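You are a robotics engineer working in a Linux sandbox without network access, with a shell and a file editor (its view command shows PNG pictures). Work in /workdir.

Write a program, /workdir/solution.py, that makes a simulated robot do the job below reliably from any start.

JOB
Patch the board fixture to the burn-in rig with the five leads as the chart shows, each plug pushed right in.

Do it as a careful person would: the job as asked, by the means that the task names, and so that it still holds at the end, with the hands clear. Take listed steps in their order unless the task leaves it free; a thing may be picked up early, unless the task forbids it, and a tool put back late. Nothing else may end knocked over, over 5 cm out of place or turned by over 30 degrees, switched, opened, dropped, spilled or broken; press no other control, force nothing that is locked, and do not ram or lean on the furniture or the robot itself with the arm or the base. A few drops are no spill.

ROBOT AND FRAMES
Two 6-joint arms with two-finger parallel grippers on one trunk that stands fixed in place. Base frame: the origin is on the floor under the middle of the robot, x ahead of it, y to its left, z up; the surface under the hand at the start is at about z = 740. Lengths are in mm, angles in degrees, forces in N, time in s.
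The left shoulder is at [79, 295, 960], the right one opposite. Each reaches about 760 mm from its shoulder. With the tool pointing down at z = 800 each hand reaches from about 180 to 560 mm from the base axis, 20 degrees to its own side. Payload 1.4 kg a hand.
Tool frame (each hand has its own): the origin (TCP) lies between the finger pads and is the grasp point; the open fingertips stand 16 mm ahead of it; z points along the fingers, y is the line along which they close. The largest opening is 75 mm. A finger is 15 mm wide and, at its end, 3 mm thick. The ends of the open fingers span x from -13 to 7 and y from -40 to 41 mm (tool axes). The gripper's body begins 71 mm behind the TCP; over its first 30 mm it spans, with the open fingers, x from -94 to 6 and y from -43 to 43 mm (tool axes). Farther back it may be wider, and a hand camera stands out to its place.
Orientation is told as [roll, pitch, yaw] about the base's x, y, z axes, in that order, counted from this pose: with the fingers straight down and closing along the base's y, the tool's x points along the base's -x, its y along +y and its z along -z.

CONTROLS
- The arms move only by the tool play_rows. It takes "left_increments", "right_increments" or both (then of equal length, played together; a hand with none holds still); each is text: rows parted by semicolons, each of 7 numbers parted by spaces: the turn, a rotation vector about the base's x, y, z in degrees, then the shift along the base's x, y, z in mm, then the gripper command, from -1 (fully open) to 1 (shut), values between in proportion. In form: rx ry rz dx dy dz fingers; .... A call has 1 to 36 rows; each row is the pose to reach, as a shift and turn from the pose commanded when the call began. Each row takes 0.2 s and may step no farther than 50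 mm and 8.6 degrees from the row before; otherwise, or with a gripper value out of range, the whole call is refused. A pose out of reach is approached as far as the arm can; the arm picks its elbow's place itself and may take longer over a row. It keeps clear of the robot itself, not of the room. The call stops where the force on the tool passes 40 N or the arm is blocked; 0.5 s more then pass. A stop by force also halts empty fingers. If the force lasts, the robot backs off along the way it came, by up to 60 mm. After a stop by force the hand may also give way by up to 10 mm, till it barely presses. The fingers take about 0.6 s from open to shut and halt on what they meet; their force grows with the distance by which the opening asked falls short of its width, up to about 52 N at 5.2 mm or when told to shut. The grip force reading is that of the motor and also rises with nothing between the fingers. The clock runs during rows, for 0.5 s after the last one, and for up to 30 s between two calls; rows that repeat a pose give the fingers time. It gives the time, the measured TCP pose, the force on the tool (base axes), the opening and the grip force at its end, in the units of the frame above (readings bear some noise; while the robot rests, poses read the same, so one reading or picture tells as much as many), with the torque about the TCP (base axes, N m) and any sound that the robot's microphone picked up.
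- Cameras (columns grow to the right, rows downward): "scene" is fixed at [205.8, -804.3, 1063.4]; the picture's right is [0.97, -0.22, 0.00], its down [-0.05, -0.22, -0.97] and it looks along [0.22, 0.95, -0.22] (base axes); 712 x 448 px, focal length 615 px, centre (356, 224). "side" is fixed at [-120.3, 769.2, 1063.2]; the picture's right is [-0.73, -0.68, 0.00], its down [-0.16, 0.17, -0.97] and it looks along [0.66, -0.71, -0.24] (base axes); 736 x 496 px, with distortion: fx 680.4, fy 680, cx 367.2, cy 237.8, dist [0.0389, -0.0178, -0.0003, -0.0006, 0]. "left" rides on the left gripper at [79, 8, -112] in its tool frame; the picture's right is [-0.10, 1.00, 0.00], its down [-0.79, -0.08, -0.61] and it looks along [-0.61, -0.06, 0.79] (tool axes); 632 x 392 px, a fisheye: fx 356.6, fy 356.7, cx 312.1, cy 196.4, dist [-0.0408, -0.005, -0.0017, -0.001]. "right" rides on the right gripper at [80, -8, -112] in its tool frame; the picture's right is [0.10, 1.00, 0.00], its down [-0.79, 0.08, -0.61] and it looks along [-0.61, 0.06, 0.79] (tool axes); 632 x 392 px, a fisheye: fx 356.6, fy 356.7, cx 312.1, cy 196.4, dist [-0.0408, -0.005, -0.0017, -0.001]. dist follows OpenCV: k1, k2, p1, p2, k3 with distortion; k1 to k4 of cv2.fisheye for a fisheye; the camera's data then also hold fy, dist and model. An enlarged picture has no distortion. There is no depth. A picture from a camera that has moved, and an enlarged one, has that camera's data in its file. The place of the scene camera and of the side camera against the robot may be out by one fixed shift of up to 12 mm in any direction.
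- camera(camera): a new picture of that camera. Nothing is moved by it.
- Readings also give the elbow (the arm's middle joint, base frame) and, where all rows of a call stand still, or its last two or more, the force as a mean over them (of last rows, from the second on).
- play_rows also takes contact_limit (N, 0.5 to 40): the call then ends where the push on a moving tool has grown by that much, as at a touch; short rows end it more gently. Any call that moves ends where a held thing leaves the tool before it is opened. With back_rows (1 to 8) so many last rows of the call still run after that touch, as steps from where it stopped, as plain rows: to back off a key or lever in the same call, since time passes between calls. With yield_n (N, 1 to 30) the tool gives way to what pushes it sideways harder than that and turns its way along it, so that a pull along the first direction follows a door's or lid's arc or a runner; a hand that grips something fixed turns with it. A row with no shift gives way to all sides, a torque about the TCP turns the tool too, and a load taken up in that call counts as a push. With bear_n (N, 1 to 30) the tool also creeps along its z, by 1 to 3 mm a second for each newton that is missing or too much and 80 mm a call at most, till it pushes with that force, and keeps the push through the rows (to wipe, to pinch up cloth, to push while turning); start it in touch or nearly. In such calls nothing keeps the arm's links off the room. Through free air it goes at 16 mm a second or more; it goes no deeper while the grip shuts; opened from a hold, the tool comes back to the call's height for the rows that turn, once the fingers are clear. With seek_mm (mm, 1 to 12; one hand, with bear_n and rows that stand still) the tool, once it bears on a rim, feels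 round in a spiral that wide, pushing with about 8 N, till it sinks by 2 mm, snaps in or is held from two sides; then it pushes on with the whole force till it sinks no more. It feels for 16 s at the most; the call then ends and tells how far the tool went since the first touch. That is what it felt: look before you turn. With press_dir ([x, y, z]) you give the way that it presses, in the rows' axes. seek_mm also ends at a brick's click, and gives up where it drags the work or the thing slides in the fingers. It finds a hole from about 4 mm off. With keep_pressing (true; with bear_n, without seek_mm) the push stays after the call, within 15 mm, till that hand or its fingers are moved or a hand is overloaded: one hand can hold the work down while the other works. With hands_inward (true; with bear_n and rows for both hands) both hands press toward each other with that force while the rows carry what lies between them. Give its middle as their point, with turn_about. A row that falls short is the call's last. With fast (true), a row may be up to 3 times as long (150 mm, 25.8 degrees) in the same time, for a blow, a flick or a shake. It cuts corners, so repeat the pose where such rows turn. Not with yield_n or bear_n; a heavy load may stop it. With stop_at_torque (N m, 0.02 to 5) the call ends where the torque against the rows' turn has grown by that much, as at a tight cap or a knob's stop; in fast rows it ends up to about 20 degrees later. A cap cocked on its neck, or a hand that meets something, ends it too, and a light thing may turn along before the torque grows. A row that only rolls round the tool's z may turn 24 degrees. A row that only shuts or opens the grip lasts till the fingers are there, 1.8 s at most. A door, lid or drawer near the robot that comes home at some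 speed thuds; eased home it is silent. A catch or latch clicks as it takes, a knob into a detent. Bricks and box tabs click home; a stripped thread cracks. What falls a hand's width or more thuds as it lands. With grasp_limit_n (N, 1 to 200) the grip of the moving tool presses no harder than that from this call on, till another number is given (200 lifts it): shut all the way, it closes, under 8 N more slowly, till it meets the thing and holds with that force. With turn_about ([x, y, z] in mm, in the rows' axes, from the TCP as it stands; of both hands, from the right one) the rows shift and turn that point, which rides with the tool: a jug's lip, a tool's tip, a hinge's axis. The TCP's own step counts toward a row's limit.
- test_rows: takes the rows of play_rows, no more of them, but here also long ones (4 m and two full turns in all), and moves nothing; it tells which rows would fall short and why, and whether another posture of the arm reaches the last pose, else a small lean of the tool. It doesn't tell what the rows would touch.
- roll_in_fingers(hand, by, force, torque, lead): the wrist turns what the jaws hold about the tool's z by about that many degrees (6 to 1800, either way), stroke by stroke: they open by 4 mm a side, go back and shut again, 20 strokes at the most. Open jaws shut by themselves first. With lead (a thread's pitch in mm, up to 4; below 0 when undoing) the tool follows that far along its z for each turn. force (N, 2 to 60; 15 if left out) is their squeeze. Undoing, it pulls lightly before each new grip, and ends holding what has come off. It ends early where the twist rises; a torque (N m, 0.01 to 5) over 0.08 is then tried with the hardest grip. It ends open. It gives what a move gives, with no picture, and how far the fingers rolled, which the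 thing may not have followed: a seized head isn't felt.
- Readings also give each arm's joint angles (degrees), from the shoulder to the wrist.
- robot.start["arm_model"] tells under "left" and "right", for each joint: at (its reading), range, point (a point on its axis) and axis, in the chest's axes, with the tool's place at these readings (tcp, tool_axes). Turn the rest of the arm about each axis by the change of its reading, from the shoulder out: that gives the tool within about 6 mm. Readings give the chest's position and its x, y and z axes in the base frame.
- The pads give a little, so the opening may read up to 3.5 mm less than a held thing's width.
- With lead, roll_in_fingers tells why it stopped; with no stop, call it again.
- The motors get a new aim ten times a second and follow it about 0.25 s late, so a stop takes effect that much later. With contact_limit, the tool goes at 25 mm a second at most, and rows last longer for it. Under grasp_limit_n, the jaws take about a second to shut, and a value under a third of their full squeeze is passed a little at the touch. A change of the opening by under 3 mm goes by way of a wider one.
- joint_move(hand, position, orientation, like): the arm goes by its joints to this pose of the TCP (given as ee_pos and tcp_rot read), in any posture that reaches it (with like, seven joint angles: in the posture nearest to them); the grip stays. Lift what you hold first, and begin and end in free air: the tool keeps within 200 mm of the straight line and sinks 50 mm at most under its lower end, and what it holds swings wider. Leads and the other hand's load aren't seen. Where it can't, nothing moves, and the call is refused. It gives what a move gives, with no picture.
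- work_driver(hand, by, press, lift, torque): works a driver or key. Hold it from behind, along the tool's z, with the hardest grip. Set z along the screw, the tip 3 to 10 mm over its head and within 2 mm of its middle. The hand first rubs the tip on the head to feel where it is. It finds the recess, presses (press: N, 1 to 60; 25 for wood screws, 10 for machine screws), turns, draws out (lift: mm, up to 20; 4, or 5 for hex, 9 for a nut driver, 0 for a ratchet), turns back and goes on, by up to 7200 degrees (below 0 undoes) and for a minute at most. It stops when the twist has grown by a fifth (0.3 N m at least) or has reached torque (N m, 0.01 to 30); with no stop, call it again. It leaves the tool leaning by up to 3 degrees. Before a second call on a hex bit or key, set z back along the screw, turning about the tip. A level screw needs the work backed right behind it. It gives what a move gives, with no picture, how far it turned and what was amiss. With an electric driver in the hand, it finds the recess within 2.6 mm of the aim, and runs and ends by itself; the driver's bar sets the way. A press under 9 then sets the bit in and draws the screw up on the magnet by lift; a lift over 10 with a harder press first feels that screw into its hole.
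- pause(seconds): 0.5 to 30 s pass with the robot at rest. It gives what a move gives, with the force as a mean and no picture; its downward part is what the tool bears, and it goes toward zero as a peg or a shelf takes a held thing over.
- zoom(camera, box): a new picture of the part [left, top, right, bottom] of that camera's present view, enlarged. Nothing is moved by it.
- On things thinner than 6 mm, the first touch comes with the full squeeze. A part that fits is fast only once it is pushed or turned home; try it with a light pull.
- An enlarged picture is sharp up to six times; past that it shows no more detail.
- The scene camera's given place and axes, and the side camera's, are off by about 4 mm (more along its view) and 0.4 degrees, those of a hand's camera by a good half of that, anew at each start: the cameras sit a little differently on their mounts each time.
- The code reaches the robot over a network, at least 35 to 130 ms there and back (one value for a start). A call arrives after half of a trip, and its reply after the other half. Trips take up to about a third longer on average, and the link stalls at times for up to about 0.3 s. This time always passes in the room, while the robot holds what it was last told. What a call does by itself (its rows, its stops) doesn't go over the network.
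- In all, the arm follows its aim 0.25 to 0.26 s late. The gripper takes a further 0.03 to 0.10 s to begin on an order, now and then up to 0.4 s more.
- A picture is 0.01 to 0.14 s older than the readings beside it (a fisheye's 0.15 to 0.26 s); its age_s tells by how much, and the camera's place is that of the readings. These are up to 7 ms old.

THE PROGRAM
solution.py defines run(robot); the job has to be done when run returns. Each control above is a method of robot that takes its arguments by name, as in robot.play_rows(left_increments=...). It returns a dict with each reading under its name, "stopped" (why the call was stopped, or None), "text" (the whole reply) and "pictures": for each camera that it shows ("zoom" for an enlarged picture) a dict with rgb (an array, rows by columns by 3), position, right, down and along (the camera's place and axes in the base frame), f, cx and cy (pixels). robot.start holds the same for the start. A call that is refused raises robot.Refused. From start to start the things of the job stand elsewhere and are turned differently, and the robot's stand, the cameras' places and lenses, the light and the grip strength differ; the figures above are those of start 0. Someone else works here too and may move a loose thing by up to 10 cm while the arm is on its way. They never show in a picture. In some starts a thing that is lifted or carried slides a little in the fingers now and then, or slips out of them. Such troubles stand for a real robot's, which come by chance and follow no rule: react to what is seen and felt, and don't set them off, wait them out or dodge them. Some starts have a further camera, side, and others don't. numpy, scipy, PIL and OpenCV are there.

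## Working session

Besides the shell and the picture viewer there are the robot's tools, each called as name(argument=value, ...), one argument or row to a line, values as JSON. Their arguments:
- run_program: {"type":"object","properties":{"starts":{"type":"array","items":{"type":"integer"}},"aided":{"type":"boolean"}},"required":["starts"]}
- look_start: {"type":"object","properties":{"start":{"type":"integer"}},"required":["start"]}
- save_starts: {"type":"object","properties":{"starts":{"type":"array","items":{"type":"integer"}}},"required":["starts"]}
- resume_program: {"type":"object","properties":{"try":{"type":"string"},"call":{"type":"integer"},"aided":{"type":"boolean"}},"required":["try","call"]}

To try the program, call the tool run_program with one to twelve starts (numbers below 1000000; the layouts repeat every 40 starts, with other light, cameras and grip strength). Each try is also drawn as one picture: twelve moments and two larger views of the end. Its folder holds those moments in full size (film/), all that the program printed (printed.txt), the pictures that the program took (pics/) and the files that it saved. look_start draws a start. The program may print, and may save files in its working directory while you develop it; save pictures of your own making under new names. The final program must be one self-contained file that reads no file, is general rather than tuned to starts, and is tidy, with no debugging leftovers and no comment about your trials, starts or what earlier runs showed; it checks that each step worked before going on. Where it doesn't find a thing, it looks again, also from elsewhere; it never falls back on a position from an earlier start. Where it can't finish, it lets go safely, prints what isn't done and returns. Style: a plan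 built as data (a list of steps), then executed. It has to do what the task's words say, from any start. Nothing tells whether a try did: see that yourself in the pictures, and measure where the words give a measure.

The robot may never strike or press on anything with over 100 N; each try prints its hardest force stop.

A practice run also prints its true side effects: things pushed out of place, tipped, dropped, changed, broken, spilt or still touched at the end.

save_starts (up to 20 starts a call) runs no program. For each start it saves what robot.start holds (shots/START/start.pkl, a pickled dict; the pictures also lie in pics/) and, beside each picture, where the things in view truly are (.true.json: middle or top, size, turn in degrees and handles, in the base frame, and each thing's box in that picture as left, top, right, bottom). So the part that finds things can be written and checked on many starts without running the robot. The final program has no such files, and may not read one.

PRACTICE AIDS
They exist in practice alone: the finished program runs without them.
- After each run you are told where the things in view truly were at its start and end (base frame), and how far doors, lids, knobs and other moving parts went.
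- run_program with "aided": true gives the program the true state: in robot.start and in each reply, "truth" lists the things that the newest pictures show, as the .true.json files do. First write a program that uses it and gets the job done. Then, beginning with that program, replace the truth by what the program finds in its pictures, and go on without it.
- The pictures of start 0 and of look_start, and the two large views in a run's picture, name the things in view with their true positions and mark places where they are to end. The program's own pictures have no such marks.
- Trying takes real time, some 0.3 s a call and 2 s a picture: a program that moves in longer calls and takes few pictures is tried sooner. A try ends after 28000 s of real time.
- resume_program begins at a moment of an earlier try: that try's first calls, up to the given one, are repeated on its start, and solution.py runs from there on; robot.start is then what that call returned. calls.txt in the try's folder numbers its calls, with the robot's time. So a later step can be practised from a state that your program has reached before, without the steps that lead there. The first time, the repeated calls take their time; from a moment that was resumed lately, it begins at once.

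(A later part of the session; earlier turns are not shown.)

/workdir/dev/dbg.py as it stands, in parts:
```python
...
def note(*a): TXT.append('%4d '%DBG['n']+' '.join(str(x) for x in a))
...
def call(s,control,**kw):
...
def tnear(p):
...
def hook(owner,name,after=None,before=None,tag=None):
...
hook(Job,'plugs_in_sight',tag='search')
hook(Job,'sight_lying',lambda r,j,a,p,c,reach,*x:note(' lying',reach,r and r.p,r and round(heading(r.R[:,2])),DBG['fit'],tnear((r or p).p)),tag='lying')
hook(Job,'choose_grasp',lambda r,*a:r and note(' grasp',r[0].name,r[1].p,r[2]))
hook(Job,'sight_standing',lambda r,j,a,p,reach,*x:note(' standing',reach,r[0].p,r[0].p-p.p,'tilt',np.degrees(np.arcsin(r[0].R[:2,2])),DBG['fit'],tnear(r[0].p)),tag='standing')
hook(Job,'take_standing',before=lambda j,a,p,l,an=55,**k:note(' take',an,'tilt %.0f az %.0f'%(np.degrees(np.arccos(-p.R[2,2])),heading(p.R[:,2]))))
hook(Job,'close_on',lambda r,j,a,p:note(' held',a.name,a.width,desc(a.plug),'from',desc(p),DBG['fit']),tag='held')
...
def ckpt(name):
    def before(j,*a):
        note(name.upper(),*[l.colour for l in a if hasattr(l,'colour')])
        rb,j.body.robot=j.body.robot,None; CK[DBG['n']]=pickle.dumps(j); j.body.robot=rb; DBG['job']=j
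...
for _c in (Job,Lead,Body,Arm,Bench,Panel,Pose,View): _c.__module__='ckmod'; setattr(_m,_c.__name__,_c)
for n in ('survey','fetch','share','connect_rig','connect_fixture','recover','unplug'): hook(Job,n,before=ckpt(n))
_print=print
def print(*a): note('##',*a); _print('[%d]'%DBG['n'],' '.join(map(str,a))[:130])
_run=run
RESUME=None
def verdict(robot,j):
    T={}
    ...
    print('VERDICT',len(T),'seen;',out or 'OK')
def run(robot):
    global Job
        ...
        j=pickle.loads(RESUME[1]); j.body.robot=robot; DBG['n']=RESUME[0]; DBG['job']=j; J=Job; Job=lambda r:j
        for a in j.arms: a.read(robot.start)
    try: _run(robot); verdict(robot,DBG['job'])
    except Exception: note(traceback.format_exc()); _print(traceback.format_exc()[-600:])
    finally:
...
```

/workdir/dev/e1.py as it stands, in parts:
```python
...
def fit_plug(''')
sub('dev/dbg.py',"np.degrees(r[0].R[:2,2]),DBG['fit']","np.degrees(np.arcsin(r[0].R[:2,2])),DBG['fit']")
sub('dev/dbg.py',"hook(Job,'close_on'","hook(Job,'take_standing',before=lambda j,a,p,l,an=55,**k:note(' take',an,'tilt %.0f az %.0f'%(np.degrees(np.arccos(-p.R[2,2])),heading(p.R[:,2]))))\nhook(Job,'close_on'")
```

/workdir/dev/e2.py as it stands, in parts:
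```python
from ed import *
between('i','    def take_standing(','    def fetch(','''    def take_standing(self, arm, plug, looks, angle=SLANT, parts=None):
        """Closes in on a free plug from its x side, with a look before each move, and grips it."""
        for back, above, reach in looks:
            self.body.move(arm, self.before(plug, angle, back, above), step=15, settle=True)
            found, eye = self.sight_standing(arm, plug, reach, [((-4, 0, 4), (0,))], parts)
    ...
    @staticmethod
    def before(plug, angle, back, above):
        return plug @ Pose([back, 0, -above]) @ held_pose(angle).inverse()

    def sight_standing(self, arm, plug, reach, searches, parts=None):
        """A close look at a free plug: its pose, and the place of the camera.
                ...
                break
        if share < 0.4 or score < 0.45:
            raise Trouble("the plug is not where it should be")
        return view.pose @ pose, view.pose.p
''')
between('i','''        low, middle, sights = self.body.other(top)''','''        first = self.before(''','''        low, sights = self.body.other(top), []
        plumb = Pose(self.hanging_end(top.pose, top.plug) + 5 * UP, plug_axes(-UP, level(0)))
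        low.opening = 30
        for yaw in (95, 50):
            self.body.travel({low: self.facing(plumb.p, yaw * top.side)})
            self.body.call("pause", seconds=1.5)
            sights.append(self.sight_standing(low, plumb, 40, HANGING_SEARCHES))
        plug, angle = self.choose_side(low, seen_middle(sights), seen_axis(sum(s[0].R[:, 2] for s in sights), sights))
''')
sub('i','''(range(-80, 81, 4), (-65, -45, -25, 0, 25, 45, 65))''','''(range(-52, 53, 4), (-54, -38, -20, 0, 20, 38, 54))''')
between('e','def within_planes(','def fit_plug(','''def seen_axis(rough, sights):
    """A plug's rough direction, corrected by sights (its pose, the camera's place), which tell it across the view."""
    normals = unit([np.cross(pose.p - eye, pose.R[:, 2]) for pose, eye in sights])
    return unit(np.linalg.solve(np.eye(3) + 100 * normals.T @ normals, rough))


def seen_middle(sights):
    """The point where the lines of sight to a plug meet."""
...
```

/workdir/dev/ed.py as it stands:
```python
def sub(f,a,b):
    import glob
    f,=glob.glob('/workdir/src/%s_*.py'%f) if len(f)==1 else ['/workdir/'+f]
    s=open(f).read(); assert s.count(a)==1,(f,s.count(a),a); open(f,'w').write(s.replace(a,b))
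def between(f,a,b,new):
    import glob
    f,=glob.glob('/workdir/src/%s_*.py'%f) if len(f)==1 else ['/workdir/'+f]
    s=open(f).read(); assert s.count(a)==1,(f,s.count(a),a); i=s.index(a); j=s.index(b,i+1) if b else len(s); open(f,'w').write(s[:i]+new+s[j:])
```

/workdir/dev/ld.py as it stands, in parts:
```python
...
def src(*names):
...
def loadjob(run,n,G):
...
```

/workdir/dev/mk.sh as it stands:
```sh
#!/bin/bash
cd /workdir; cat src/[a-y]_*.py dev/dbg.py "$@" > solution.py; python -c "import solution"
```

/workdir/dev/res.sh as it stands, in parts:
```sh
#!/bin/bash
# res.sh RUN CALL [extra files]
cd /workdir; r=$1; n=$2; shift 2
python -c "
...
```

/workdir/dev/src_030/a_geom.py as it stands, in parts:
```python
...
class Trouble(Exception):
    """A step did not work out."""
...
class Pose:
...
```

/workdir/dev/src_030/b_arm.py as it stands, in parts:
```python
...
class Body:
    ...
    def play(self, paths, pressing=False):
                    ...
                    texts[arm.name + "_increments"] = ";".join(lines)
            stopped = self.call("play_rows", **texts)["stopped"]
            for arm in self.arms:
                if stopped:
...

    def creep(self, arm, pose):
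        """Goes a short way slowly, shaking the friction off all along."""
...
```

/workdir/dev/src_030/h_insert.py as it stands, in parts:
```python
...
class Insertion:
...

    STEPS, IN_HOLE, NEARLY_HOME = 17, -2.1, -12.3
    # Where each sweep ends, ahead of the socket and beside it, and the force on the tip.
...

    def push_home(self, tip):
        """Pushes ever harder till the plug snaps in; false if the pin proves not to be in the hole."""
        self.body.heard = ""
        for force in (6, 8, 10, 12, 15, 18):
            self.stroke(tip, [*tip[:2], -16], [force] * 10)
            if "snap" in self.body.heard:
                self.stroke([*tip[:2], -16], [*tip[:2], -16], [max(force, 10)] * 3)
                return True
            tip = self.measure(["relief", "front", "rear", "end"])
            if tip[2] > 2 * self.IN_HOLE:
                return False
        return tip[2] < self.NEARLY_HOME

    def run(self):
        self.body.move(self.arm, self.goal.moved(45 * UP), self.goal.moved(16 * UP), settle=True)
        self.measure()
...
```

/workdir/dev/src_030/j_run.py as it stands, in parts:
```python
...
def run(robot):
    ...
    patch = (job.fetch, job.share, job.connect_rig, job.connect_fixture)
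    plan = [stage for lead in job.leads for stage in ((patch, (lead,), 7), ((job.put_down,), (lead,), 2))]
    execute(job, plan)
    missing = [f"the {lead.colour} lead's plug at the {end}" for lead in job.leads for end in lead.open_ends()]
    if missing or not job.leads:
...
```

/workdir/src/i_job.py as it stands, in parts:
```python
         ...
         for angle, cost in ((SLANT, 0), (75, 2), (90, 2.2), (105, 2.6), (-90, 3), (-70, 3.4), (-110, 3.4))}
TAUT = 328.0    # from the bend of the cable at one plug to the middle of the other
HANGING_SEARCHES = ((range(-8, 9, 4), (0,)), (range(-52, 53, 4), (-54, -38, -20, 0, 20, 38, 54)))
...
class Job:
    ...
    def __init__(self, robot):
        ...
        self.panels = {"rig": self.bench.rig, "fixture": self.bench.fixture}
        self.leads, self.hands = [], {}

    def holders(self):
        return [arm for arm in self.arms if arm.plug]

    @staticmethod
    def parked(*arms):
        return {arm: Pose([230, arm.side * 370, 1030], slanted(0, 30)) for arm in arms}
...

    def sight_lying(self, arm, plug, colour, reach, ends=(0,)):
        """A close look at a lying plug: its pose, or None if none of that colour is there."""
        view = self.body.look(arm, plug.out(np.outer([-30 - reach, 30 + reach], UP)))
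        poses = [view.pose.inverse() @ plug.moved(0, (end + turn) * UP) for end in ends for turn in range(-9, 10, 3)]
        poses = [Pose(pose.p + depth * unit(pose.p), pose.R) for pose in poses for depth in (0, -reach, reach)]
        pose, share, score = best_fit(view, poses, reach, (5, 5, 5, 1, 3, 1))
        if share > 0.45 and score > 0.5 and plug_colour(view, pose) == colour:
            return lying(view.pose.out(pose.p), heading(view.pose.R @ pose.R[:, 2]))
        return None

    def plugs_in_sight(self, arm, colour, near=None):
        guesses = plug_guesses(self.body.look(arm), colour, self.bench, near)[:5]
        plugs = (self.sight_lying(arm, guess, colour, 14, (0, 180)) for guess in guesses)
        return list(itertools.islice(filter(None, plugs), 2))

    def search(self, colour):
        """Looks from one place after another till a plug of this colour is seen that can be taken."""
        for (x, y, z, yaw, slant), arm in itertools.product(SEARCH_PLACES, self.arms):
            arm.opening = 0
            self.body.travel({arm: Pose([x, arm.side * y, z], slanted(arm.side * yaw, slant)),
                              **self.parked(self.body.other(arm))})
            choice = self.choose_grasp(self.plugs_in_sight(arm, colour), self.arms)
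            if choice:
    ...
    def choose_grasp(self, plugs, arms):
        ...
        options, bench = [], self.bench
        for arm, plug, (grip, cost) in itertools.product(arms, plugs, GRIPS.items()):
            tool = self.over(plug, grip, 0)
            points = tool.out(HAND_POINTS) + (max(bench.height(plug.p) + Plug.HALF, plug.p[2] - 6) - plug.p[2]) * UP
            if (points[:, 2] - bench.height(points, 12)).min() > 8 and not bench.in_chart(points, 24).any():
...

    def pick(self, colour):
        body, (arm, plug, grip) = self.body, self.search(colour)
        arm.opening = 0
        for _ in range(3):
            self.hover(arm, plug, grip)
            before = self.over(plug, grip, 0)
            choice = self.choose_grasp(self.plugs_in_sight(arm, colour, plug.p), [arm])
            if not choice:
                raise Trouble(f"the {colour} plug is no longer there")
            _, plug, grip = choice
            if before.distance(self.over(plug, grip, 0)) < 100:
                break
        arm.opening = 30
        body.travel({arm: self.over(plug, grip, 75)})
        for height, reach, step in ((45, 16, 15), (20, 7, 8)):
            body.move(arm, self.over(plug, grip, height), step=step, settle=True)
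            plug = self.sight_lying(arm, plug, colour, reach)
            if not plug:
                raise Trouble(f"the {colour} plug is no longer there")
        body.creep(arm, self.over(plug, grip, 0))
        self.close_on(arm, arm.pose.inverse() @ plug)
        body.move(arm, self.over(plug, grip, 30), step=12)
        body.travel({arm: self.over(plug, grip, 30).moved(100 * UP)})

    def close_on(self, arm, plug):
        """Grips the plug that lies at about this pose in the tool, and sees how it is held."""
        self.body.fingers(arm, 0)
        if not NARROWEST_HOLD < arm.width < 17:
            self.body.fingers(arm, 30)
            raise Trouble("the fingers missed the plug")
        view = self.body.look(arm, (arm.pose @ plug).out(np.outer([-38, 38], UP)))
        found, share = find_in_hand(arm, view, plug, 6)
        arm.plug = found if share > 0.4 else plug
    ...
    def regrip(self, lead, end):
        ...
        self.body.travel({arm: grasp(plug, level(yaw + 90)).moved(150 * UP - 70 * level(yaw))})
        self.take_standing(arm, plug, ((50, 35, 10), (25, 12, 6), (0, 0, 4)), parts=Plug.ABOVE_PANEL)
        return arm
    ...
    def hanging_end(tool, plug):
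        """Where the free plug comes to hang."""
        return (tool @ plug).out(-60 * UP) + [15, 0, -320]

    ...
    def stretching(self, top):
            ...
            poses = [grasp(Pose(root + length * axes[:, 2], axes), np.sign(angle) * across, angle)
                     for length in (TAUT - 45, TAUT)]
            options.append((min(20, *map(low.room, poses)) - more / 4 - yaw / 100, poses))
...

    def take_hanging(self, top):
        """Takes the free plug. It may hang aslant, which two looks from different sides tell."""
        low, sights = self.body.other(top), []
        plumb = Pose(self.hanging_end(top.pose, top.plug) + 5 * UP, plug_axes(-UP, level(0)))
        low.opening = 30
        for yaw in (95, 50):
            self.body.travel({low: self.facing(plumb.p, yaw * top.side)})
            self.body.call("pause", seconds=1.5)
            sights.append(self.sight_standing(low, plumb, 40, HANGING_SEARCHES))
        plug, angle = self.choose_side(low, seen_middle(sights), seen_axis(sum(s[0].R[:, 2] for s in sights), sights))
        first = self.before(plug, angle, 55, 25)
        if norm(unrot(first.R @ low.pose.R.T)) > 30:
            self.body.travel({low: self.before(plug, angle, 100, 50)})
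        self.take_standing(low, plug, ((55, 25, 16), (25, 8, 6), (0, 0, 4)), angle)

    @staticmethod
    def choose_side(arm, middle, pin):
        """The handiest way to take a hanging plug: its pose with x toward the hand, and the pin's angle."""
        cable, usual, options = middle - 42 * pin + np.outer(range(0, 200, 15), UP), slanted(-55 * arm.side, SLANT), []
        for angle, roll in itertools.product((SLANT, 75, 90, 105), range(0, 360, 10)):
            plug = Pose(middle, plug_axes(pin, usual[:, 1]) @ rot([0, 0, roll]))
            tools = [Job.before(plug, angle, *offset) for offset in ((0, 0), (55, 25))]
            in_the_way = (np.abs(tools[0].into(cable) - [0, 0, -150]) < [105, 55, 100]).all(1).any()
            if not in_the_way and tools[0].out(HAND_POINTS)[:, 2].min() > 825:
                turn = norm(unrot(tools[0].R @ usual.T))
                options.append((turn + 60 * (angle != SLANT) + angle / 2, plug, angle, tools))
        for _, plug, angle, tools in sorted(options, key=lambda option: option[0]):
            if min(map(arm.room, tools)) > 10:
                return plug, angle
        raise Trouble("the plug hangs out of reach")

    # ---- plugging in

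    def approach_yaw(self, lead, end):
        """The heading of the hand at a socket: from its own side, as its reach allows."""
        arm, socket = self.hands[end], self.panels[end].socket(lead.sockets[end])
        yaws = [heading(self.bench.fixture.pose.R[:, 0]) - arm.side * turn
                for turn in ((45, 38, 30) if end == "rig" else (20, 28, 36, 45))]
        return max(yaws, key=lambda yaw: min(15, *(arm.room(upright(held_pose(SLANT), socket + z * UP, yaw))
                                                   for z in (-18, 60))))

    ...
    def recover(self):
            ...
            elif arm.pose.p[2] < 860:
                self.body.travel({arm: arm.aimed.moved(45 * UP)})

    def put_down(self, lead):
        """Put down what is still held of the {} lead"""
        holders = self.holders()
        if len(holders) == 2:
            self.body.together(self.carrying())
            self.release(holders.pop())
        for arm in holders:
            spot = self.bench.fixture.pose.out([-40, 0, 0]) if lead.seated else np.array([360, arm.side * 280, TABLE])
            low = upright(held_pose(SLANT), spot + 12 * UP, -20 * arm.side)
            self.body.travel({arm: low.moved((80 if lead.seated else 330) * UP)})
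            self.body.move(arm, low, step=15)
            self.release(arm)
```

```bash
cd /workdir/dev; cat > e3.py <<'E'
from ed import *
# shortfalls
sub('b','''            stopped = self.call("play_rows", **texts)["stopped"]
''','''            reply = self.call("play_rows", **texts)
            stopped = reply["stopped"] or next((key for key in reply if "out of reach" in key), None)
''')
sub('b','''    def creep(self''','''    def find_aims(self):
        """Learns anew which poses the resting arms have been told, as a call that fell short leaves that unsure."""
        self.play({arm: self.settling(arm.aim) for arm in self.arms})
        for arm in self.arms:
            arm.aim = arm.joints - arm.droop

    def creep(self''')
sub('i','''                self.body.travel({arm: arm.aimed.moved(45 * UP)})
''','''                self.body.travel({arm: arm.aimed.moved(45 * UP)})
        self.body.find_aims()
''')
# pushing home
between('h','    def push_home(','    def run(','''    def push_home(self, tip):
        """Pushes ever harder till the plug has snapped in and is seen to be down; false if it isn't in the hole."""
        self.body.heard = ""
        for force in (6, 8, 11, 14, 18, 22):
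            home = [*tip[:2], -16]
            self.stroke(tip, home, [force] * 10)
            snapped = "snap" in self.body.heard
            if snapped:
                self.stroke(home, home, [force + 3] * 4)
            tip = self.measure(["relief", "front", "rear", "end"])
            if snapped and tip[2] < self.HOME or tip[2] > 2 * self.IN_HOLE:
                break
        return snapped or tip[2] < self.HOME

''')
sub('h','STEPS, IN_HOLE, NEARLY_HOME = 17, -2.1, -12.3','STEPS, IN_HOLE, HOME = 17, -2.1, -13.0')
# hanging plug
between('i','''        low, sights = self.body.other(top), []''','''        first = self.before(''','''        low, sights = self.body.other(top), []
        plumb = Pose(self.hanging_end(top.pose, top.plug) + 5 * UP, plug_axes(-UP, level(0)))
        low.opening = 30
        for yaw in (95, 50, 72, 28, 105):
            self.body.travel({low: self.facing(plumb.p, yaw * top.side)})
            self.body.call("pause", seconds=1.5)
            with contextlib.suppress(Trouble):
                sights.append(self.sight_standing(low, plumb, 40, HANGING_SEARCHES))
            pair = next((pair for pair in itertools.combinations(sights, 2) if agree(*pair)), None)
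            if pair:
                break
        else:
            raise Trouble("the hanging plug was not found")
        plug, angle = self.choose_side(low, seen_middle(pair), seen_axis(pair[0][0].R[:, 2] + pair[1][0].R[:, 2], pair))
''')
sub('i','''        if share < 0.4 or score < 0.45:
            raise Trouble("the plug is not where it should be")''','''        if share < 0.4 or share + score < 0.95:
            raise Trouble("the plug is not where it should be")''')
sub('e','''def fit_plug(''','''def agree(*sights):
    """Whether two sights of a plug show the same thing."""
    middle = seen_middle(sights)
    return all(norm(np.cross(middle - eye, unit(pose.p - eye))) < 6 and norm(middle - pose.p) < 35
               for pose, eye in sights)


def fit_plug(''')
# picking
between('i','    def sight_lying(','    def search(','''    def sight_lying(self, arm, plug, colour, reach, ends=(0,)):
        """A close look at a lying plug: its pose and how clear it is, or None if none of that colour is there."""
        view, fits = self.body.look(arm, plug.out(np.outer([-30 - reach, 30 + reach], UP))), []
        for dips, rolls in (((0,), (0,)), ((-26, -13, 0, 13, 26), (0, 30, 60))):
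            poses = [view.pose.inverse() @ Pose(plug.p, rot((end + turn) * UP) @ plug.R @ rot([dip, 0, 0]) @ rot(roll * UP))
                     for end, turn, dip, roll in itertools.product(ends, range(-9, 10, 3), dips, rolls)]
            poses = [Pose(pose.p + depth * unit(pose.p), pose.R) for pose in poses for depth in (0, -reach, reach)]
            pose, share, score = best_fit(view, poses, reach, (5, 5, 5, 1, 3, 1 + max(rolls) / 10))
            pin = view.pose.R @ pose.R[:, 2] * [1, 1, len(dips) > 1 or abs(plug.R[2, 2]) > 0.01]
            found = Pose(view.pose.out(pose.p), plug_axes(pin, UP))
            if share > 0.4 and share + score > 1 and plug_colour(view, view.pose.inverse() @ found) == colour:
                fits.append((found, share + score - 0.1 * (len(dips) > 1)))
                if share + score > 1.25:
                    break
        return max(fits, key=lambda fit: fit[1], default=None)

    def plugs_in_sight(self, arm, colour, near=None):
        guesses = plug_guesses(self.body.look(arm), colour, self.bench, near)[:5]
        plugs = (self.sight_lying(arm, lying(guess.p, heading(guess.R[:, 2])), colour, 14, (0, 180)) for guess in guesses)
        return list(itertools.islice(filter(None, plugs), 2))

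''')
sub('i','''        for arm, plug, (grip, cost) in itertools.product(arms, plugs, GRIPS.items()):
            tool = self.over(plug, grip, 0)
''','''        for arm, (plug, clearness), (grip, cost) in itertools.product(arms, plugs, GRIPS.items()):
            tool = self.over(plug, grip, 0)
            cost += 8 * max(1.3 - clearness, 0) + sum(1.5 * (norm(tool.p - miss.p) < 25) + (tool.distance(miss) < 60)
                                                      for miss in self.missed)
''')
sub('i','''        self.leads, self.hands = [], {}
''','''        self.leads, self.hands = [], {}
        self.missed = []    # the tool's poses at the grasps that have failed since the last good one
        # For each hand, a lying plug and a grip that it is known to reach.
        self.places = {arm: (lying([400, arm.side * 320, TABLE + Plug.HALF], -90 * arm.side), (SLANT, 0))
                       for arm in self.arms}
''')
between('i','    def pick(self','    def close_on(','''    def pick(self, colour):
        body, (arm, plug, grip) = self.body, self.search(colour)
        arm.opening = 0
        try:
            for _ in range(3):
                self.hover(arm, plug, grip)
                before = self.over(plug, grip, 0)
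                choice = self.choose_grasp(self.plugs_in_sight(arm, colour, plug.p), [arm])
                if not choice:
                    raise Trouble(f"the {colour} plug is no longer there")
                _, plug, grip = choice
                if before.distance(self.over(plug, grip, 0)) < 100:
                    break
            arm.opening = 30
            body.travel({arm: self.over(plug, grip, 75)})
            for height, reach, step in ((45, 16, 15), (20, 7, 8)):
                body.move(arm, self.over(plug, grip, height), step=step, settle=True)
                sight = self.sight_lying(arm, plug, colour, reach)
                if sight:
                    plug = sight[0]
                elif height > 20 or not self.missed:
                    raise Trouble(f"the {colour} plug is no longer there")
            body.creep(arm, self.over(plug, grip, 0))
            self.close_on(arm, arm.pose.inverse() @ plug)
        except Trouble:
            self.missed.append(self.over(plug, grip, 0))
            raise
        self.missed, self.places[arm] = [], (plug, grip)
        body.move(arm, self.over(plug, grip, 30), step=12)
        body.travel({arm: self.over(plug, grip, 30).moved(100 * UP)})

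''')
between('i','    def put_down(',None,'''    def put_down(self, lead):
        """Put down what is still held of the {} lead"""
        for arm in self.holders():
            if lead.seated:
                low = upright(held_pose(SLANT), self.bench.fixture.pose.out([-40, 0, 12]), -20 * arm.side)
                self.body.travel({arm: low.moved(80 * UP)}, {arm: low})
            elif len(self.holders()) == 2:
                self.body.together(self.carrying())
            else:
                plug, grip = self.places[arm]
                low, behind = self.over(plug, grip, 20), -level(heading(plug.R[:, 2]))
                self.body.travel({arm: Pose([380, arm.side * 260, 1120], slanted(0, 30))},
                                 *({arm: low.moved(height * (UP + 0.4 * behind))} for height in (320, 200, 100, 40)))
                self.body.move(arm, low, step=12)
            self.release(arm)

    def let_go(self, lead):
        """Let go of the {} lead"""
        for arm in self.holders():
            self.release(arm)
''')
sub('j','''    plan = [stage for lead in job.leads for stage in ((patch, (lead,), 7), ((job.put_down,), (lead,), 2))]
    execute(job, plan)
''','''    stages = ((patch, 4), ((job.put_down,), 2), ((job.let_go,), 2))
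    # A lead that resists is laid down and taken up afresh, and once more after all the others.
    plan = [(steps, (lead,), attempts) for rounds in (3, 2) for lead in job.leads for steps, attempts in rounds * stages]
    execute(job, plan)
''')
sub('dev/dbg.py',"note(' lying',reach,r and r.p,r and round(heading(r.R[:,2])),DBG['fit'],tnear((r or p).p))","note(' lying',reach,r and r[0].p,r and '%.0f dip%.0f q%.2f'%(heading(r[0].R[:,2]),np.degrees(r[0].R[2,2]),r[1]),DBG['fit'],tnear((r[0] if r else p).p))")
sub('dev/dbg.py',"note(name.upper(),*[l.colour for l in a if hasattr(l,'colour')])","if a and len(a[0].seated)==2: return\n        note(name.upper(),*[l.colour for l in a if hasattr(l,'colour')])")
sub('dev/dbg.py',"        for a in j.arms: a.read(robot.start)","        for a in j.arms: a.read(robot.start)\n        if not hasattr(j,'missed'): j.missed=[]; j.places={arm: (lying([400, arm.side * 320, 746], -90 * arm.side), (SLANT, 0)) for arm in j.arms}")
sub('dev/dbg.py',"    except Exception: note(","    except Halt: pass\n    except Exception: note(")
sub('dev/dbg.py',"RESUME=None","RESUME=None\nclass Halt(BaseException): pass")
E
python e3.py; cat > halt_rig.py <<'E'
def _h(j,l):
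    if 'rig' not in l.seated: raise Halt
Job.connect_rig=_h
_w=Body.call
def _c(s,control,**kw):
    r=_w(s,control,**kw)
    if all(a.plug for a in s.arms): note('   both',*[(a.pose@a.plug).p for a in s.arms],'d%.0f'%norm(np.subtract(*[(a.pose@a.plug).p for a in s.arms])),*[a.force for a in s.arms])
    return r
Body.call=_c
E
./res.sh 030_start14 56 dev/halt_rig.py; cat ../src/j_run.py | tail -18
```

```text
                print(step.__doc__.format(*(lead.colour for lead in arguments)) + ":", trouble)
                with contextlib.suppress(Trouble):
                    job.recover()


def run(robot):
    job = Job(robot)
    execute(job, [((job.survey, job.read), (), 3)])
    patch = (job.fetch, job.share, job.connect_rig, job.connect_fixture)
    stages = ((patch, 4), ((job.put_down,), 2), ((job.let_go,), 2))
    # A lead that resists is laid down and taken up afresh, and once more after all the others.
    plan = [(steps, (lead,), attempts) for rounds in (3, 2) for lead in job.leads for steps, attempts in rounds * stages]
    execute(job, plan)
    missing = [f"the {lead.colour} lead's plug at the {end}" for lead in job.leads for end in lead.open_ends()]
    if missing or not job.leads:
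        print("Not done:", ", ".join(missing) or "no lead is patched")
    else:
        print("All leads are patched as the chart shows.")
```

resume_program(
  try="030_start14",
  call=56,
  aided=true,
)

```text
start 14: the program ran to its end; ended at 158 s after 7 calls; force stops 0; side effects: patch white lead b is still touched; picture: runs/032_start14/film.png
truly, at the start (base frame, mm): red lead middle [434.0, -338.0, 743.0]; red plug middle [461.0, -238.0, 746.0], turned -42.0 degrees; red plug middle [417.0, -236.0, 746.0], turned -35.0 degrees; black lead middle [596.0, 359.0, 743.0]; black plug middle [586.0, 256.0, 746.0], turned -111.0 degrees; black plug middle [544.0, 269.0, 746.0], turned -102.0 degrees; yellow lead middle [374.0, 285.0, 743.0]; yellow plug middle [357.0, 183.0, 746.0], turned -87.0 degrees; yellow plug middle [316.0, 199.0, 746.0], turned -115.0 degrees; blue lead middle [463.0, 304.0, 743.0]; blue plug middle [494.0, 205.0, 746.0], turned -78.0 degrees; blue plug middle [450.0, 201.0, 746.0], turned -112.0 degrees; white lead middle [594.0, -305.0, 743.0]; white plug middle [667.0, -231.0, 746.0], turned -91.0 degrees; white plug middle [630.0, -207.0, 746.0], turned -87.0 degrees; patch chart middle [733.0, 84.0, 873.0], turned -90.0 degrees
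truly, at the end (base frame, mm): red lead middle [428.0, -337.0, 743.0]; red plug middle [460.0, -238.0, 746.0], turned 149.0 degrees; red plug middle [417.0, -236.0, 746.0], turned -14.0 degrees; black lead middle [596.0, 359.0, 743.0]; black plug middle [586.0, 256.0, 746.0], turned -111.0 degrees; black plug middle [544.0, 269.0, 746.0], turned -102.0 degrees; yellow lead middle [374.0, 285.0, 743.0]; yellow plug middle [357.0, 183.0, 746.0], turned -87.0 degrees; yellow plug middle [316.0, 199.0, 746.0], turned -115.0 degrees; blue lead middle [463.0, 304.0, 743.0]; blue plug middle [494.0, 205.0, 746.0], turned -78.0 degrees; blue plug middle [450.0, 201.0, 746.0], turned -112.0 degrees; white lead middle [340.0, -159.0, 1057.0]; white plug middle [348.0, -171.0, 877.0], turned 46.0 degrees; white plug middle [357.0, -105.0, 1188.0], turned -29.0 degrees
^^^^^^^^
  File "solution.py", line 1453, in share
    self.take_hanging(top)
    ~~~~~~~~~~~~~~~~~^^^^^
  File "solution.py", line 1504, in take_hanging
    plug, angle = self.choose_side(low, seen_middle(pair), seen_axis(pair[0][0].R[:, 2] + pair[1][0].R[:, 2], pair))
                  ~~~~~~~~~~~~~~~~^^^^^^^^^^^^^^^^^^^^^^^^^^^^^^^^^^^^^^^^^^^^^^^^^^^^^^^^^^^^^^^^^^^^^^^^^^^^^^^^^^
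  File "solution.py", line 1516, in choose_side
    tools = [Job.before(plug, angle, *offset) for offset in ((0, 0), (55, 25))]
             ^^^^^^^^^^
AttributeError: 'function' object has no attribute 'before'
```

```bash
cd /workdir/dev; python - <<'E'
from ed import *
s=open('/workdir/src/i_job.py').read()
if 'Job.before' in s:
    sub('i','''    @staticmethod
    def choose_side(arm, middle, pin):''','''    def choose_side(self, arm, middle, pin):''')
    sub('i','Job.before(','self.before(')
E
./res.sh 030_start14 56 dev/halt_rig.py; grep -c "self.before(" ../src/i_job.py
```

```text
4
```

resume_program(
  try="030_start14",
  call=56,
  aided=true,
)

```text
start 14: the program ran to its end; ended at 609 s after 170 calls; force stops 0; side effects: patch white lead a is still touched; patch white lead b is still touched; patch white lead is still touched; picture: runs/033_start14/film.png
truly, at the start (base frame, mm): red lead middle [434.0, -338.0, 743.0]; red plug middle [461.0, -238.0, 746.0], turned -42.0 degrees; red plug middle [417.0, -236.0, 746.0], turned -35.0 degrees; black lead middle [596.0, 359.0, 743.0]; black plug middle [586.0, 256.0, 746.0], turned -111.0 degrees; black plug middle [544.0, 269.0, 746.0], turned -102.0 degrees; yellow lead middle [374.0, 285.0, 743.0]; yellow plug middle [357.0, 183.0, 746.0], turned -87.0 degrees; yellow plug middle [316.0, 199.0, 746.0], turned -115.0 degrees; blue lead middle [463.0, 304.0, 743.0]; blue plug middle [494.0, 205.0, 746.0], turned -78.0 degrees; blue plug middle [450.0, 201.0, 746.0], turned -112.0 degrees; white lead middle [594.0, -305.0, 743.0]; white plug middle [667.0, -231.0, 746.0], turned -91.0 degrees; white plug middle [630.0, -207.0, 746.0], turned -87.0 degrees; patch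 chart middle [733.0, 84.0, 873.0], turned -90.0 degrees
truly, at the end (base frame, mm): red lead middle [427.0, -337.0, 743.0]; red plug middle [460.0, -238.0, 746.0], turned 149.0 degrees; red plug middle [417.0, -236.0, 746.0], turned -17.0 degrees; black lead middle [596.0, 359.0, 743.0]; black plug middle [586.0, 256.0, 746.0], turned -111.0 degrees; black plug middle [544.0, 269.0, 746.0], turned -102.0 degrees; yellow lead middle [374.0, 285.0, 743.0]; yellow plug middle [357.0, 183.0, 746.0], turned -65.0 degrees; yellow plug middle [316.0, 199.0, 746.0], turned 129.0 degrees; blue lead middle [462.0, 303.0, 743.0]; blue plug middle [494.0, 204.0, 746.0], turned -162.0 degrees; blue plug middle [450.0, 201.0, 746.0], turned -117.0 degrees; white lead middle [339.0, -42.0, 1071.0]; white plug middle [339.0, -49.0, 897.0], turned 2.0 degrees; white plug middle [360.0, -105.0, 1192.0], turned 38.0 degrees; patch chart middle [733.0, 84.0, 873.0], turned -90.0 degrees
[91] Take the plugs of the white lead in both hands: the fingers missed the plug
[109] Take the plugs of the white lead in both hands: the fingers missed the plug
[125] Take the plugs of the white lead in both hands: the plug is not where it should be
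[143] Take the plugs of the white lead in both hands: the fingers missed the plug
```

```bash
cd /workdir; cut -c1-160 runs/033_start14/notes.txt | sed -n '3,40p'; cd dev; python v2.py 033_start14 76:92 5 270
```

```text
  56 chart [('white', 0, 1), ('yellow', 2, 3), ('blue', 3, 0), ('black', 4, 2), ('red', 6, 4)] [669.3  77.9 740.1] -1
  56 FETCH white
  56 SHARE white
  60  standing 40 [ 351.5 -181.1  877.6] [ -3.4 -15.4  -4.5] tilt [ 2.6 -0.9] sh0.94 sc0.67 T:whi [-3.5  8.1 -0.6] t2
  63  standing 40 [ 354.9 -182.3  879.7] [ -0.1 -16.5  -2.4] tilt [1.5 1.1] sh0.82 sc0.62 T:whi [-7.9 11.3 -2.7] t2
  63  take 55.0 tilt 3 az -10
  65  standing 16 [ 353.6 -177.6  880. ] [1.4 1.2 0.7] tilt [ 2.7 -0.8] sh0.73 sc0.74 T:whi [-6.6  6.6 -3. ] t2
  67  standing 6 [ 352.6 -176.2  879.9] [-1.   1.4 -0.2] tilt [ 3.1 -1. ] sh0.92 sc0.77 T:whi [-5.6  5.2 -2.9] t2
  69  standing 4 [ 351.8 -176.5  879.6] [-0.8 -0.3 -0.3] tilt [ 3.7 -1.3] sh0.76 sc0.81 T:whi [-4.8  5.5 -2.6] t2
  71  held left 11.1 [-2.2  0.2 17.3] a55 s0 r-1 from [-1.5 -1.  15.9] a55 s0 r-0 sh0.96 sc0.77
  72    both [ 373.8   78.9 1018.6] [ 372.4  -76.5 1027.7] d156 [ 0.8 -3.  -0.7] [2.  3.4 2.3]
  73    both [ 365.7  109.5 1187.4] [372.   15.  924.8] d279 [-0.1  2.7 -2.7] [-3.8 -0.1 -0.3]
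  74    both [ 365.6  109.5 1187.5] [380.7   6.6 889.1] d316 [ 0.5  2.6 -3.1] [0.2 0.9 1.3]
  80  standing 40 [339.4  54.4 889.5] [-16.3  -2.2  -0.4] tilt [-4.4 -0.3] sh0.78 sc0.64 T:whi [-4.4 -4.4  6.5] t30
  83  standing 40 [342.4  47.  896.8] [-13.3  -9.5   6.9] tilt [  2.4 -26.4] sh0.96 sc0.68 T:whi [-7.4  3.  -0.8] t30
  83  take 75 tilt 28 az -88
  85  standing 16 [342.2  45.  896.9] [ 0.7 -0.9  2.5] tilt [  0.9 -27.8] sh0.95 sc0.76 T:whi [-7.2  5.  -0.9] t30
  87  standing 6 [341.4  45.9 896.9] [-0.8  0.9  0. ] tilt [  0.7 -28.1] sh0.90 sc0.66 T:whi [-6.4  4.1 -0.9] t30
  89  standing 4 [347.7  53.9 900.8] [6.3 8.  3.9] tilt [  0.7 -28.3] sh0.80 sc0.43 T:whi [-7.7  4.1 -0.8] t30
  91 ## Take the plugs of the white lead in both hands: the fingers missed the plug
  91 RECOVER
  95 FETCH white
  95 SHARE white
  98  standing 40 [344.7  49.1 893. ] [-12.3  -5.9   4.2] tilt [-2.8 -1.5] sh0.77 sc0.68 T:whi [-5.7  2.9  4. ] t30
 101  standing 40 [347.   49.5 897.6] [-10.   -5.5   8.7] tilt [  3.3 -25.8] sh0.96 sc0.63 T:whi [-8.   2.5 -0.6] t30
 101  take 75 tilt 28 az -88
 103  standing 16 [345.7  47.2 897.9] [ 0.3 -0.1  2.1] tilt [  1.6 -27.8] sh0.97 sc0.75 T:whi [-6.7  4.8 -0.9] t30
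 105  standing 6 [345.5  47.4 897.8] [-0.1  0.2 -0.1] tilt [  1.3 -28.2] sh0.95 sc0.70 T:whi [-6.5  4.6 -0.8] t30
 107  standing 4 [354.9  57.6 902.4] [ 9.3 10.2  4.5] tilt [ -0.1 -26.9] sh0.84 sc0.43 T:whi [-7.9  4.4 -1.4] t29
 109 ## Take the plugs of the white lead in both hands: the fingers missed the plug
 109 RECOVER
 113 FETCH white
 113 SHARE white
 116  standing 40 [349.   39.6 891.8] [ -8.  -15.8   2.2] tilt [-3.3 -1.6] sh0.76 sc0.68 T:whi [-7.   8.4  2.2] t31
 119  standing 40 [349.8  43.5 895.1] [ -7.2 -11.9   5.5] tilt [  3.1 -27.1] sh0.87 sc0.70 T:whi [-7.8  4.5 -1.1] t31
 119  take 75 tilt 30 az -89
 121  standing 16 [349.   43.9 895.1] [0.2 2.  1.7] tilt [  1.1 -29.4] sh0.94 sc0.75 T:whi [-7.   4.1 -1.1] t31
 123  standing 6 [347.7  45.1 896.2] [-1.3  1.2  1.1] tilt [  0.5 -28.8] sh0.94 sc0.63 T:whi [-7.7  4.9 -1.2] t30
```

View /workdir/pics/m.png

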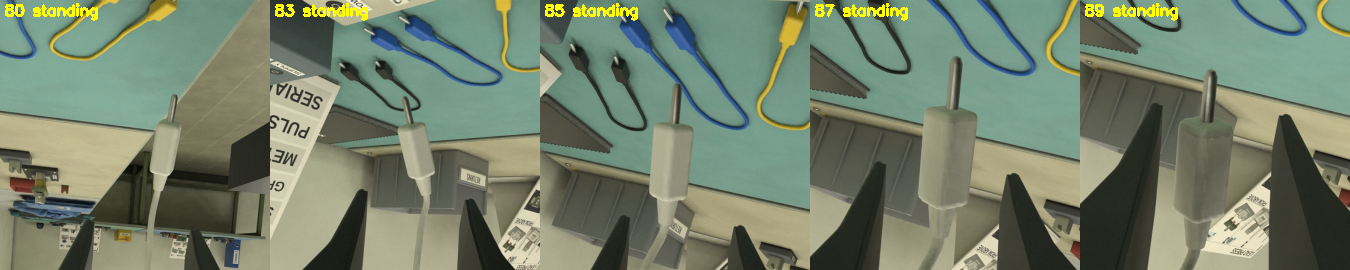

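```bash
cd /workdir/dev; python - <<'E'
from ed import *
sub('i','''        cable, usual, options = middle - 42 * pin + np.outer(range(0, 200, 15), UP), slanted(-55 * arm.side, SLANT), []
''','''        cable = np.linspace(middle - 45 * pin, middle + 200 * UP - 15 * pin, 30)
        usual, options = slanted(-55 * arm.side, SLANT), []
''')
sub('i','''< [105, 55, 100]).all(1).any()''','''< [101, 52, 87]).all(1).any()''')
sub('dev/dbg.py',"'recover','unplug'):","'recover','unplug','hang'):")
sub('dev/dbg.py',"if a and len(a[0].seated)==2: return","if a and len(getattr(a[0],'seated',()))==2: return")
E
cat > x_taut.py <<'E'
_f=Body.fingers
def _fi(s,arm,o):
    if o==50:
        t=arm.aimed; pin=(t@arm.plug).R[:,2]
        for k in range(1,7): s.move(arm,t.moved(7*k*pin),step=8); note('     aimed +%d'%(7*k),'got %.1f'%((arm.pose.p-t.p)@pin),'F %.1f'%(arm.force@pin))
    _f(s,arm,o)
Body.fingers=_fi
hook(Job,'choose_side',before=lambda j,a,m,p:(note('HANGS',m,p,tnear(m)),0 if not j.holders()[0].side==1 else (_ for _ in ()).throw(Halt())))
E
./res.sh 030_start14 56 dev/halt_rig.py dev/x_taut.py
```

```text
(no output)
```

resume_program(
  try="030_start14",
  call=56,
  aided=true,
)

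```text
start 14: the program ran to its end; ended at 218 s after 33 calls; force stops 0; side effects: patch white lead a is still touched; picture: runs/034_start14/film.png
truly, at the start (base frame, mm): red lead middle [434.0, -338.0, 743.0]; red plug middle [461.0, -238.0, 746.0], turned -42.0 degrees; red plug middle [417.0, -236.0, 746.0], turned -35.0 degrees; black lead middle [596.0, 359.0, 743.0]; black plug middle [586.0, 256.0, 746.0], turned -111.0 degrees; black plug middle [544.0, 269.0, 746.0], turned -102.0 degrees; yellow lead middle [374.0, 285.0, 743.0]; yellow plug middle [357.0, 183.0, 746.0], turned -87.0 degrees; yellow plug middle [316.0, 199.0, 746.0], turned -115.0 degrees; blue lead middle [463.0, 304.0, 743.0]; blue plug middle [494.0, 205.0, 746.0], turned -78.0 degrees; blue plug middle [450.0, 201.0, 746.0], turned -112.0 degrees; white lead middle [594.0, -305.0, 743.0]; white plug middle [667.0, -231.0, 746.0], turned -91.0 degrees; white plug middle [630.0, -207.0, 746.0], turned -87.0 degrees; patch chart middle [733.0, 84.0, 873.0], turned -90.0 degrees
truly, at the end (base frame, mm): red lead middle [427.0, -337.0, 743.0]; red plug middle [460.0, -238.0, 746.0], turned 149.0 degrees; red plug middle [417.0, -236.0, 746.0], turned -17.0 degrees; black lead middle [596.0, 359.0, 743.0]; black plug middle [586.0, 256.0, 746.0], turned -111.0 degrees; black plug middle [544.0, 269.0, 746.0], turned -102.0 degrees; yellow lead middle [374.0, 285.0, 743.0]; yellow plug middle [357.0, 183.0, 746.0], turned -87.0 degrees; yellow plug middle [316.0, 199.0, 746.0], turned -115.0 degrees; blue lead middle [463.0, 304.0, 743.0]; blue plug middle [494.0, 205.0, 746.0], turned -78.0 degrees; blue plug middle [450.0, 201.0, 746.0], turned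 -112.0 degrees; white lead middle [341.0, 62.0, 1052.0]; white plug middle [356.0, 110.0, 1187.0], turned 5.0 degrees; white plug middle [345.0, 62.0, 874.0], turned 44.0 degrees
```

```bash
cd /workdir; cut -c1-160 runs/034_start14/notes.txt | tail -24
```

```text
  63  take 55.0 tilt 3 az -17
  65  standing 16 [ 353.3 -177.   880. ] [1.1 1.7 0.7] tilt [ 2.8 -1. ] sh0.76 sc0.66 T:whi [-6.3  6.  -3. ] t2
  67  standing 6 [ 352.7 -177.3  879.6] [-0.6 -0.2 -0.4] tilt [ 2.6 -1. ] sh0.84 sc0.78 T:whi [-5.7  6.3 -2.6] t2
  69  standing 4 [ 353.7 -177.9  881.4] [ 1.  -0.7  1.8] tilt [ 2.4 -0.2] sh0.92 sc0.77 T:whi [-4.7  6.9 -2.4] t2
  71  held left 10.9 [-2.7  0.2 17. ] a55 s0 r-0 from [-1.9  0.8 15.9] a55 s0 r-0 sh0.91 sc0.71
  71 HANG
  72    both [ 371.5   80.  1014.3] [ 371.6  -78.4 1024.4] d159 [ 0.4 -2.5 -1.8] [2.2 3.3 2.1]
  73    both [ 365.6  109.4 1188. ] [371.4  15.1 926.9] d278 [-0.1  2.7 -2.6] [-3.6 -0.1 -0.3]
  74    both [ 365.5  109.4 1188.2] [380.3   6.8 891.7] d314 [-0.2  2.8 -3.6] [0.4 0.1 0.7]
  75    both [ 365.5  109.4 1188.3] [381.5   5.6 885.4] d321 [ 0.4  2.7 -2.7] [0.4 1.1 2.1]
  75      aimed +7 got -2.1 F -2.3
  76    both [ 365.4  109.4 1188.3] [382.5   3.5 878.2] d328 [-0.2  2.2 -3. ] [0.3 0.2 1.1]
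  76      aimed +14 got 5.4 F -1.1
  77    both [ 365.4  109.3 1187.9] [383.3   2.5 871.8] d334 [ 0.3  2.2 -2.6] [0.3 0.6 2.5]
  77      aimed +21 got 12.0 F -2.5
  78    both [ 365.6  109.2 1188.2] [384.4   1.5 868. ] d338 [ 0.   0.7 -1.9] [-0.1  0.5  1.6]
  78      aimed +28 got 16.1 F -1.7
  79    both [ 365.5  109.1 1188.2] [384.7   2.1 865.2] d341 [ 0.1  1.3 -2.6] [0.5 0.1 4.2]
  79      aimed +35 got 18.9 F -4.0
  80    both [ 365.7  108.3 1187.3] [385.1   0.9 862. ] d343 [ 0.4 -0.1 -3. ] [-0.5 -0.4  3.7]
  80      aimed +42 got 22.6 F -3.5
  86  standing 40 [353.   53.6 871.1] [ -3.2  -1.7 -17.5] tilt [ 6.3 -3. ] sh0.85 sc0.57 T:whi [-8.   8.4  2.9] t23
  89  standing 40 [355.1  60.2 874.5] [ -1.1   4.9 -14.2] tilt [  2.2 -30.2] sh0.80 sc0.68 T:whi [-10.1   1.8  -0.5] t23
  89 HANGS [352.8  56.5 872.9] [ 0.2 -0.4 -0.9] T:whi [-7.8  5.5  1.1] t23
```

```bash
cd /workdir/dev; cat > e4.py <<'E'
from ed import *
between('i','    def take_hanging(','    # ---- plugging in','''    def take_hanging(self, top):
        """Takes the free plug; if it hangs aslant toward the hand, the lead is turned first."""
        low, middle = self.body.other(top), self.hanging_end(top.pose, top.plug)
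        for _ in range(3):
            middle, pin = self.find_hanging(low, middle)
            plug = self.choose_side(low, middle, pin)
            if plug:
                if norm(unrot(self.before(plug, 0, 0).R @ low.pose.R.T)) > 30:
                    self.body.travel({low: self.before(plug, 100, 50)})
                return self.take_standing(low, plug, ((55, 25, 16), (25, 8, 6), (0, 0, 4)))
            for turn in (30, -30, 50, -50, 70, -70, 90, -90):
                turned = swung(top.aimed, np.r_[0, 0, 0, turn * UP], middle)
                if top.room(turned) > 8 and self.choose_side(low, middle, rot(0.8 * turn * UP) @ pin):
                    self.body.move(top, turned)
                    break
        raise Trouble("the plug hangs out of reach")

    def find_hanging(self, arm, middle):
        """The middle and the pin's direction of a plug that hangs about here, from two looks that agree."""
        arm.opening, sights = 30, []
        for yaw in (95, 50, 72, 28, 105):
            self.body.travel({arm: self.facing(middle, -yaw * arm.side)})
            self.body.call("pause", seconds=1.5)
            with contextlib.suppress(Trouble):
                sights.append(self.sight_standing(arm, Pose(middle, plug_axes(-UP, level(0))), 40, HANGING_SEARCHES))
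            for pair in itertools.combinations(sights, 2):
                if agree(*pair):
                    return seen_middle(pair), seen_axis(sum(plug.R[:, 2] for plug, _ in pair), pair)
        raise Trouble("the hanging plug was not found")

    def choose_side(self, arm, middle, pin):
        """The hanging plug's pose with x toward the handiest side that is clear of the cable, or None."""
        cable, usual = np.linspace(middle - 45 * pin, middle + 200 * UP - 15 * pin, 30), slanted(-55 * arm.side, SLANT)
        for roll in sorted(range(-120, 121, 8), key=abs):
            plug = Pose(middle, plug_axes(pin, usual[:, 1]) @ rot(roll * UP))
            tools = self.before(plug, 0, 0), self.before(plug, 55, 25)
            in_the_way = (np.abs(tools[0].into(cable) - [0, 0, -150]) < [101, 52, 87]).all(1).any()
            if not in_the_way and tools[0].out(HAND_POINTS)[:, 2].min() > 815 and min(map(arm.room, tools)) > 10:
                return plug
        return None

''')
sub('i','''    def take_standing(self, arm, plug, looks, angle=SLANT, parts=None):''','''    def take_standing(self, arm, plug, looks, parts=None):''')
sub('i','''self.before(plug, angle, back, above), step=15''','''self.before(plug, back, above), step=15''')
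sub('i','''    def before(plug, angle, back, above):
        return plug @ Pose([back, 0, -above]) @ held_pose(angle).inverse()''','''    def before(plug, back, above):
        return plug @ Pose([back, 0, -above]) @ held_pose(SLANT).inverse()''')
sub('i','parts=Plug.ABOVE_PANEL','Plug.ABOVE_PANEL')
sub('i','TAUT = 328.0','TAUT = 345.0')
sub('i','+ [15, 0, -320]','+ [15, 0, -317]')
sub('i','(TAUT - 45, TAUT)','(TAUT - 55, TAUT)')
sub('dev/dbg.py',"lambda j,a,p,l,an=55,**k:note(' take',an,","lambda j,a,p,*l:note(' take yaw %.0f'%heading(-p.R[:,0]),")
E
python e4.py; cat > z3.py <<'E'
from ld import *
G={}; exec(src('a','b','c','d','e','f','g','h','i'),G); globals().update({k:v for k,v in G.items() if k[0]!='_'})
j=loadjob('030_start14',56,G)
top,low=j.arms
top.plug=held_pose(55); hang=j.hanging_pose(top); end=j.hanging_end(hang,top.plug)
print([(t,round(top.room(swung(hang,np.r_[0,0,0,t*UP],end)))) for t in range(-90,91,15)])
for tilt in (4,10,20,30,45,60):
  row=[]
  for az in range(0,360,20):
    p=j.choose_side(low,end,rot(tilt*level(az-90))@-UP); row.append('%4s'%('-' if p is None else round(heading(-p.R[:,0]))))
  print('%2d'%tilt,''.join(row))
E
python z3.py
```

```text
[(-90, -18), (-75, 1), (-60, 15), (-45, 27), (-30, 39), (-15, 38), (0, 21), (15, -11), (30, -22), (45, -55), (60, -83), (75, -108), (90, -128)]
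 4   55  55  55  55  55  55  55  55  55  55  55  71  31  47  55  55  55  55
10   55  55  55  55  55  55  55  55  55  71  87 111  -9   7  31  47  55  55
20   55  55  55  55  55  55  55  55  63  86 102   -   -   -  16  32  55  55
30   55  63  81  20  38  55  55  55  62  84 101   -   -   0  18  41  55  55
45   75  93 107  -7   7  27  49  55  55  69  86   -   -  14  33  49  55  55
60   87 107 125 -22  -8  10  32  55  55  68   -   -   -   -  32  49  55  68
```

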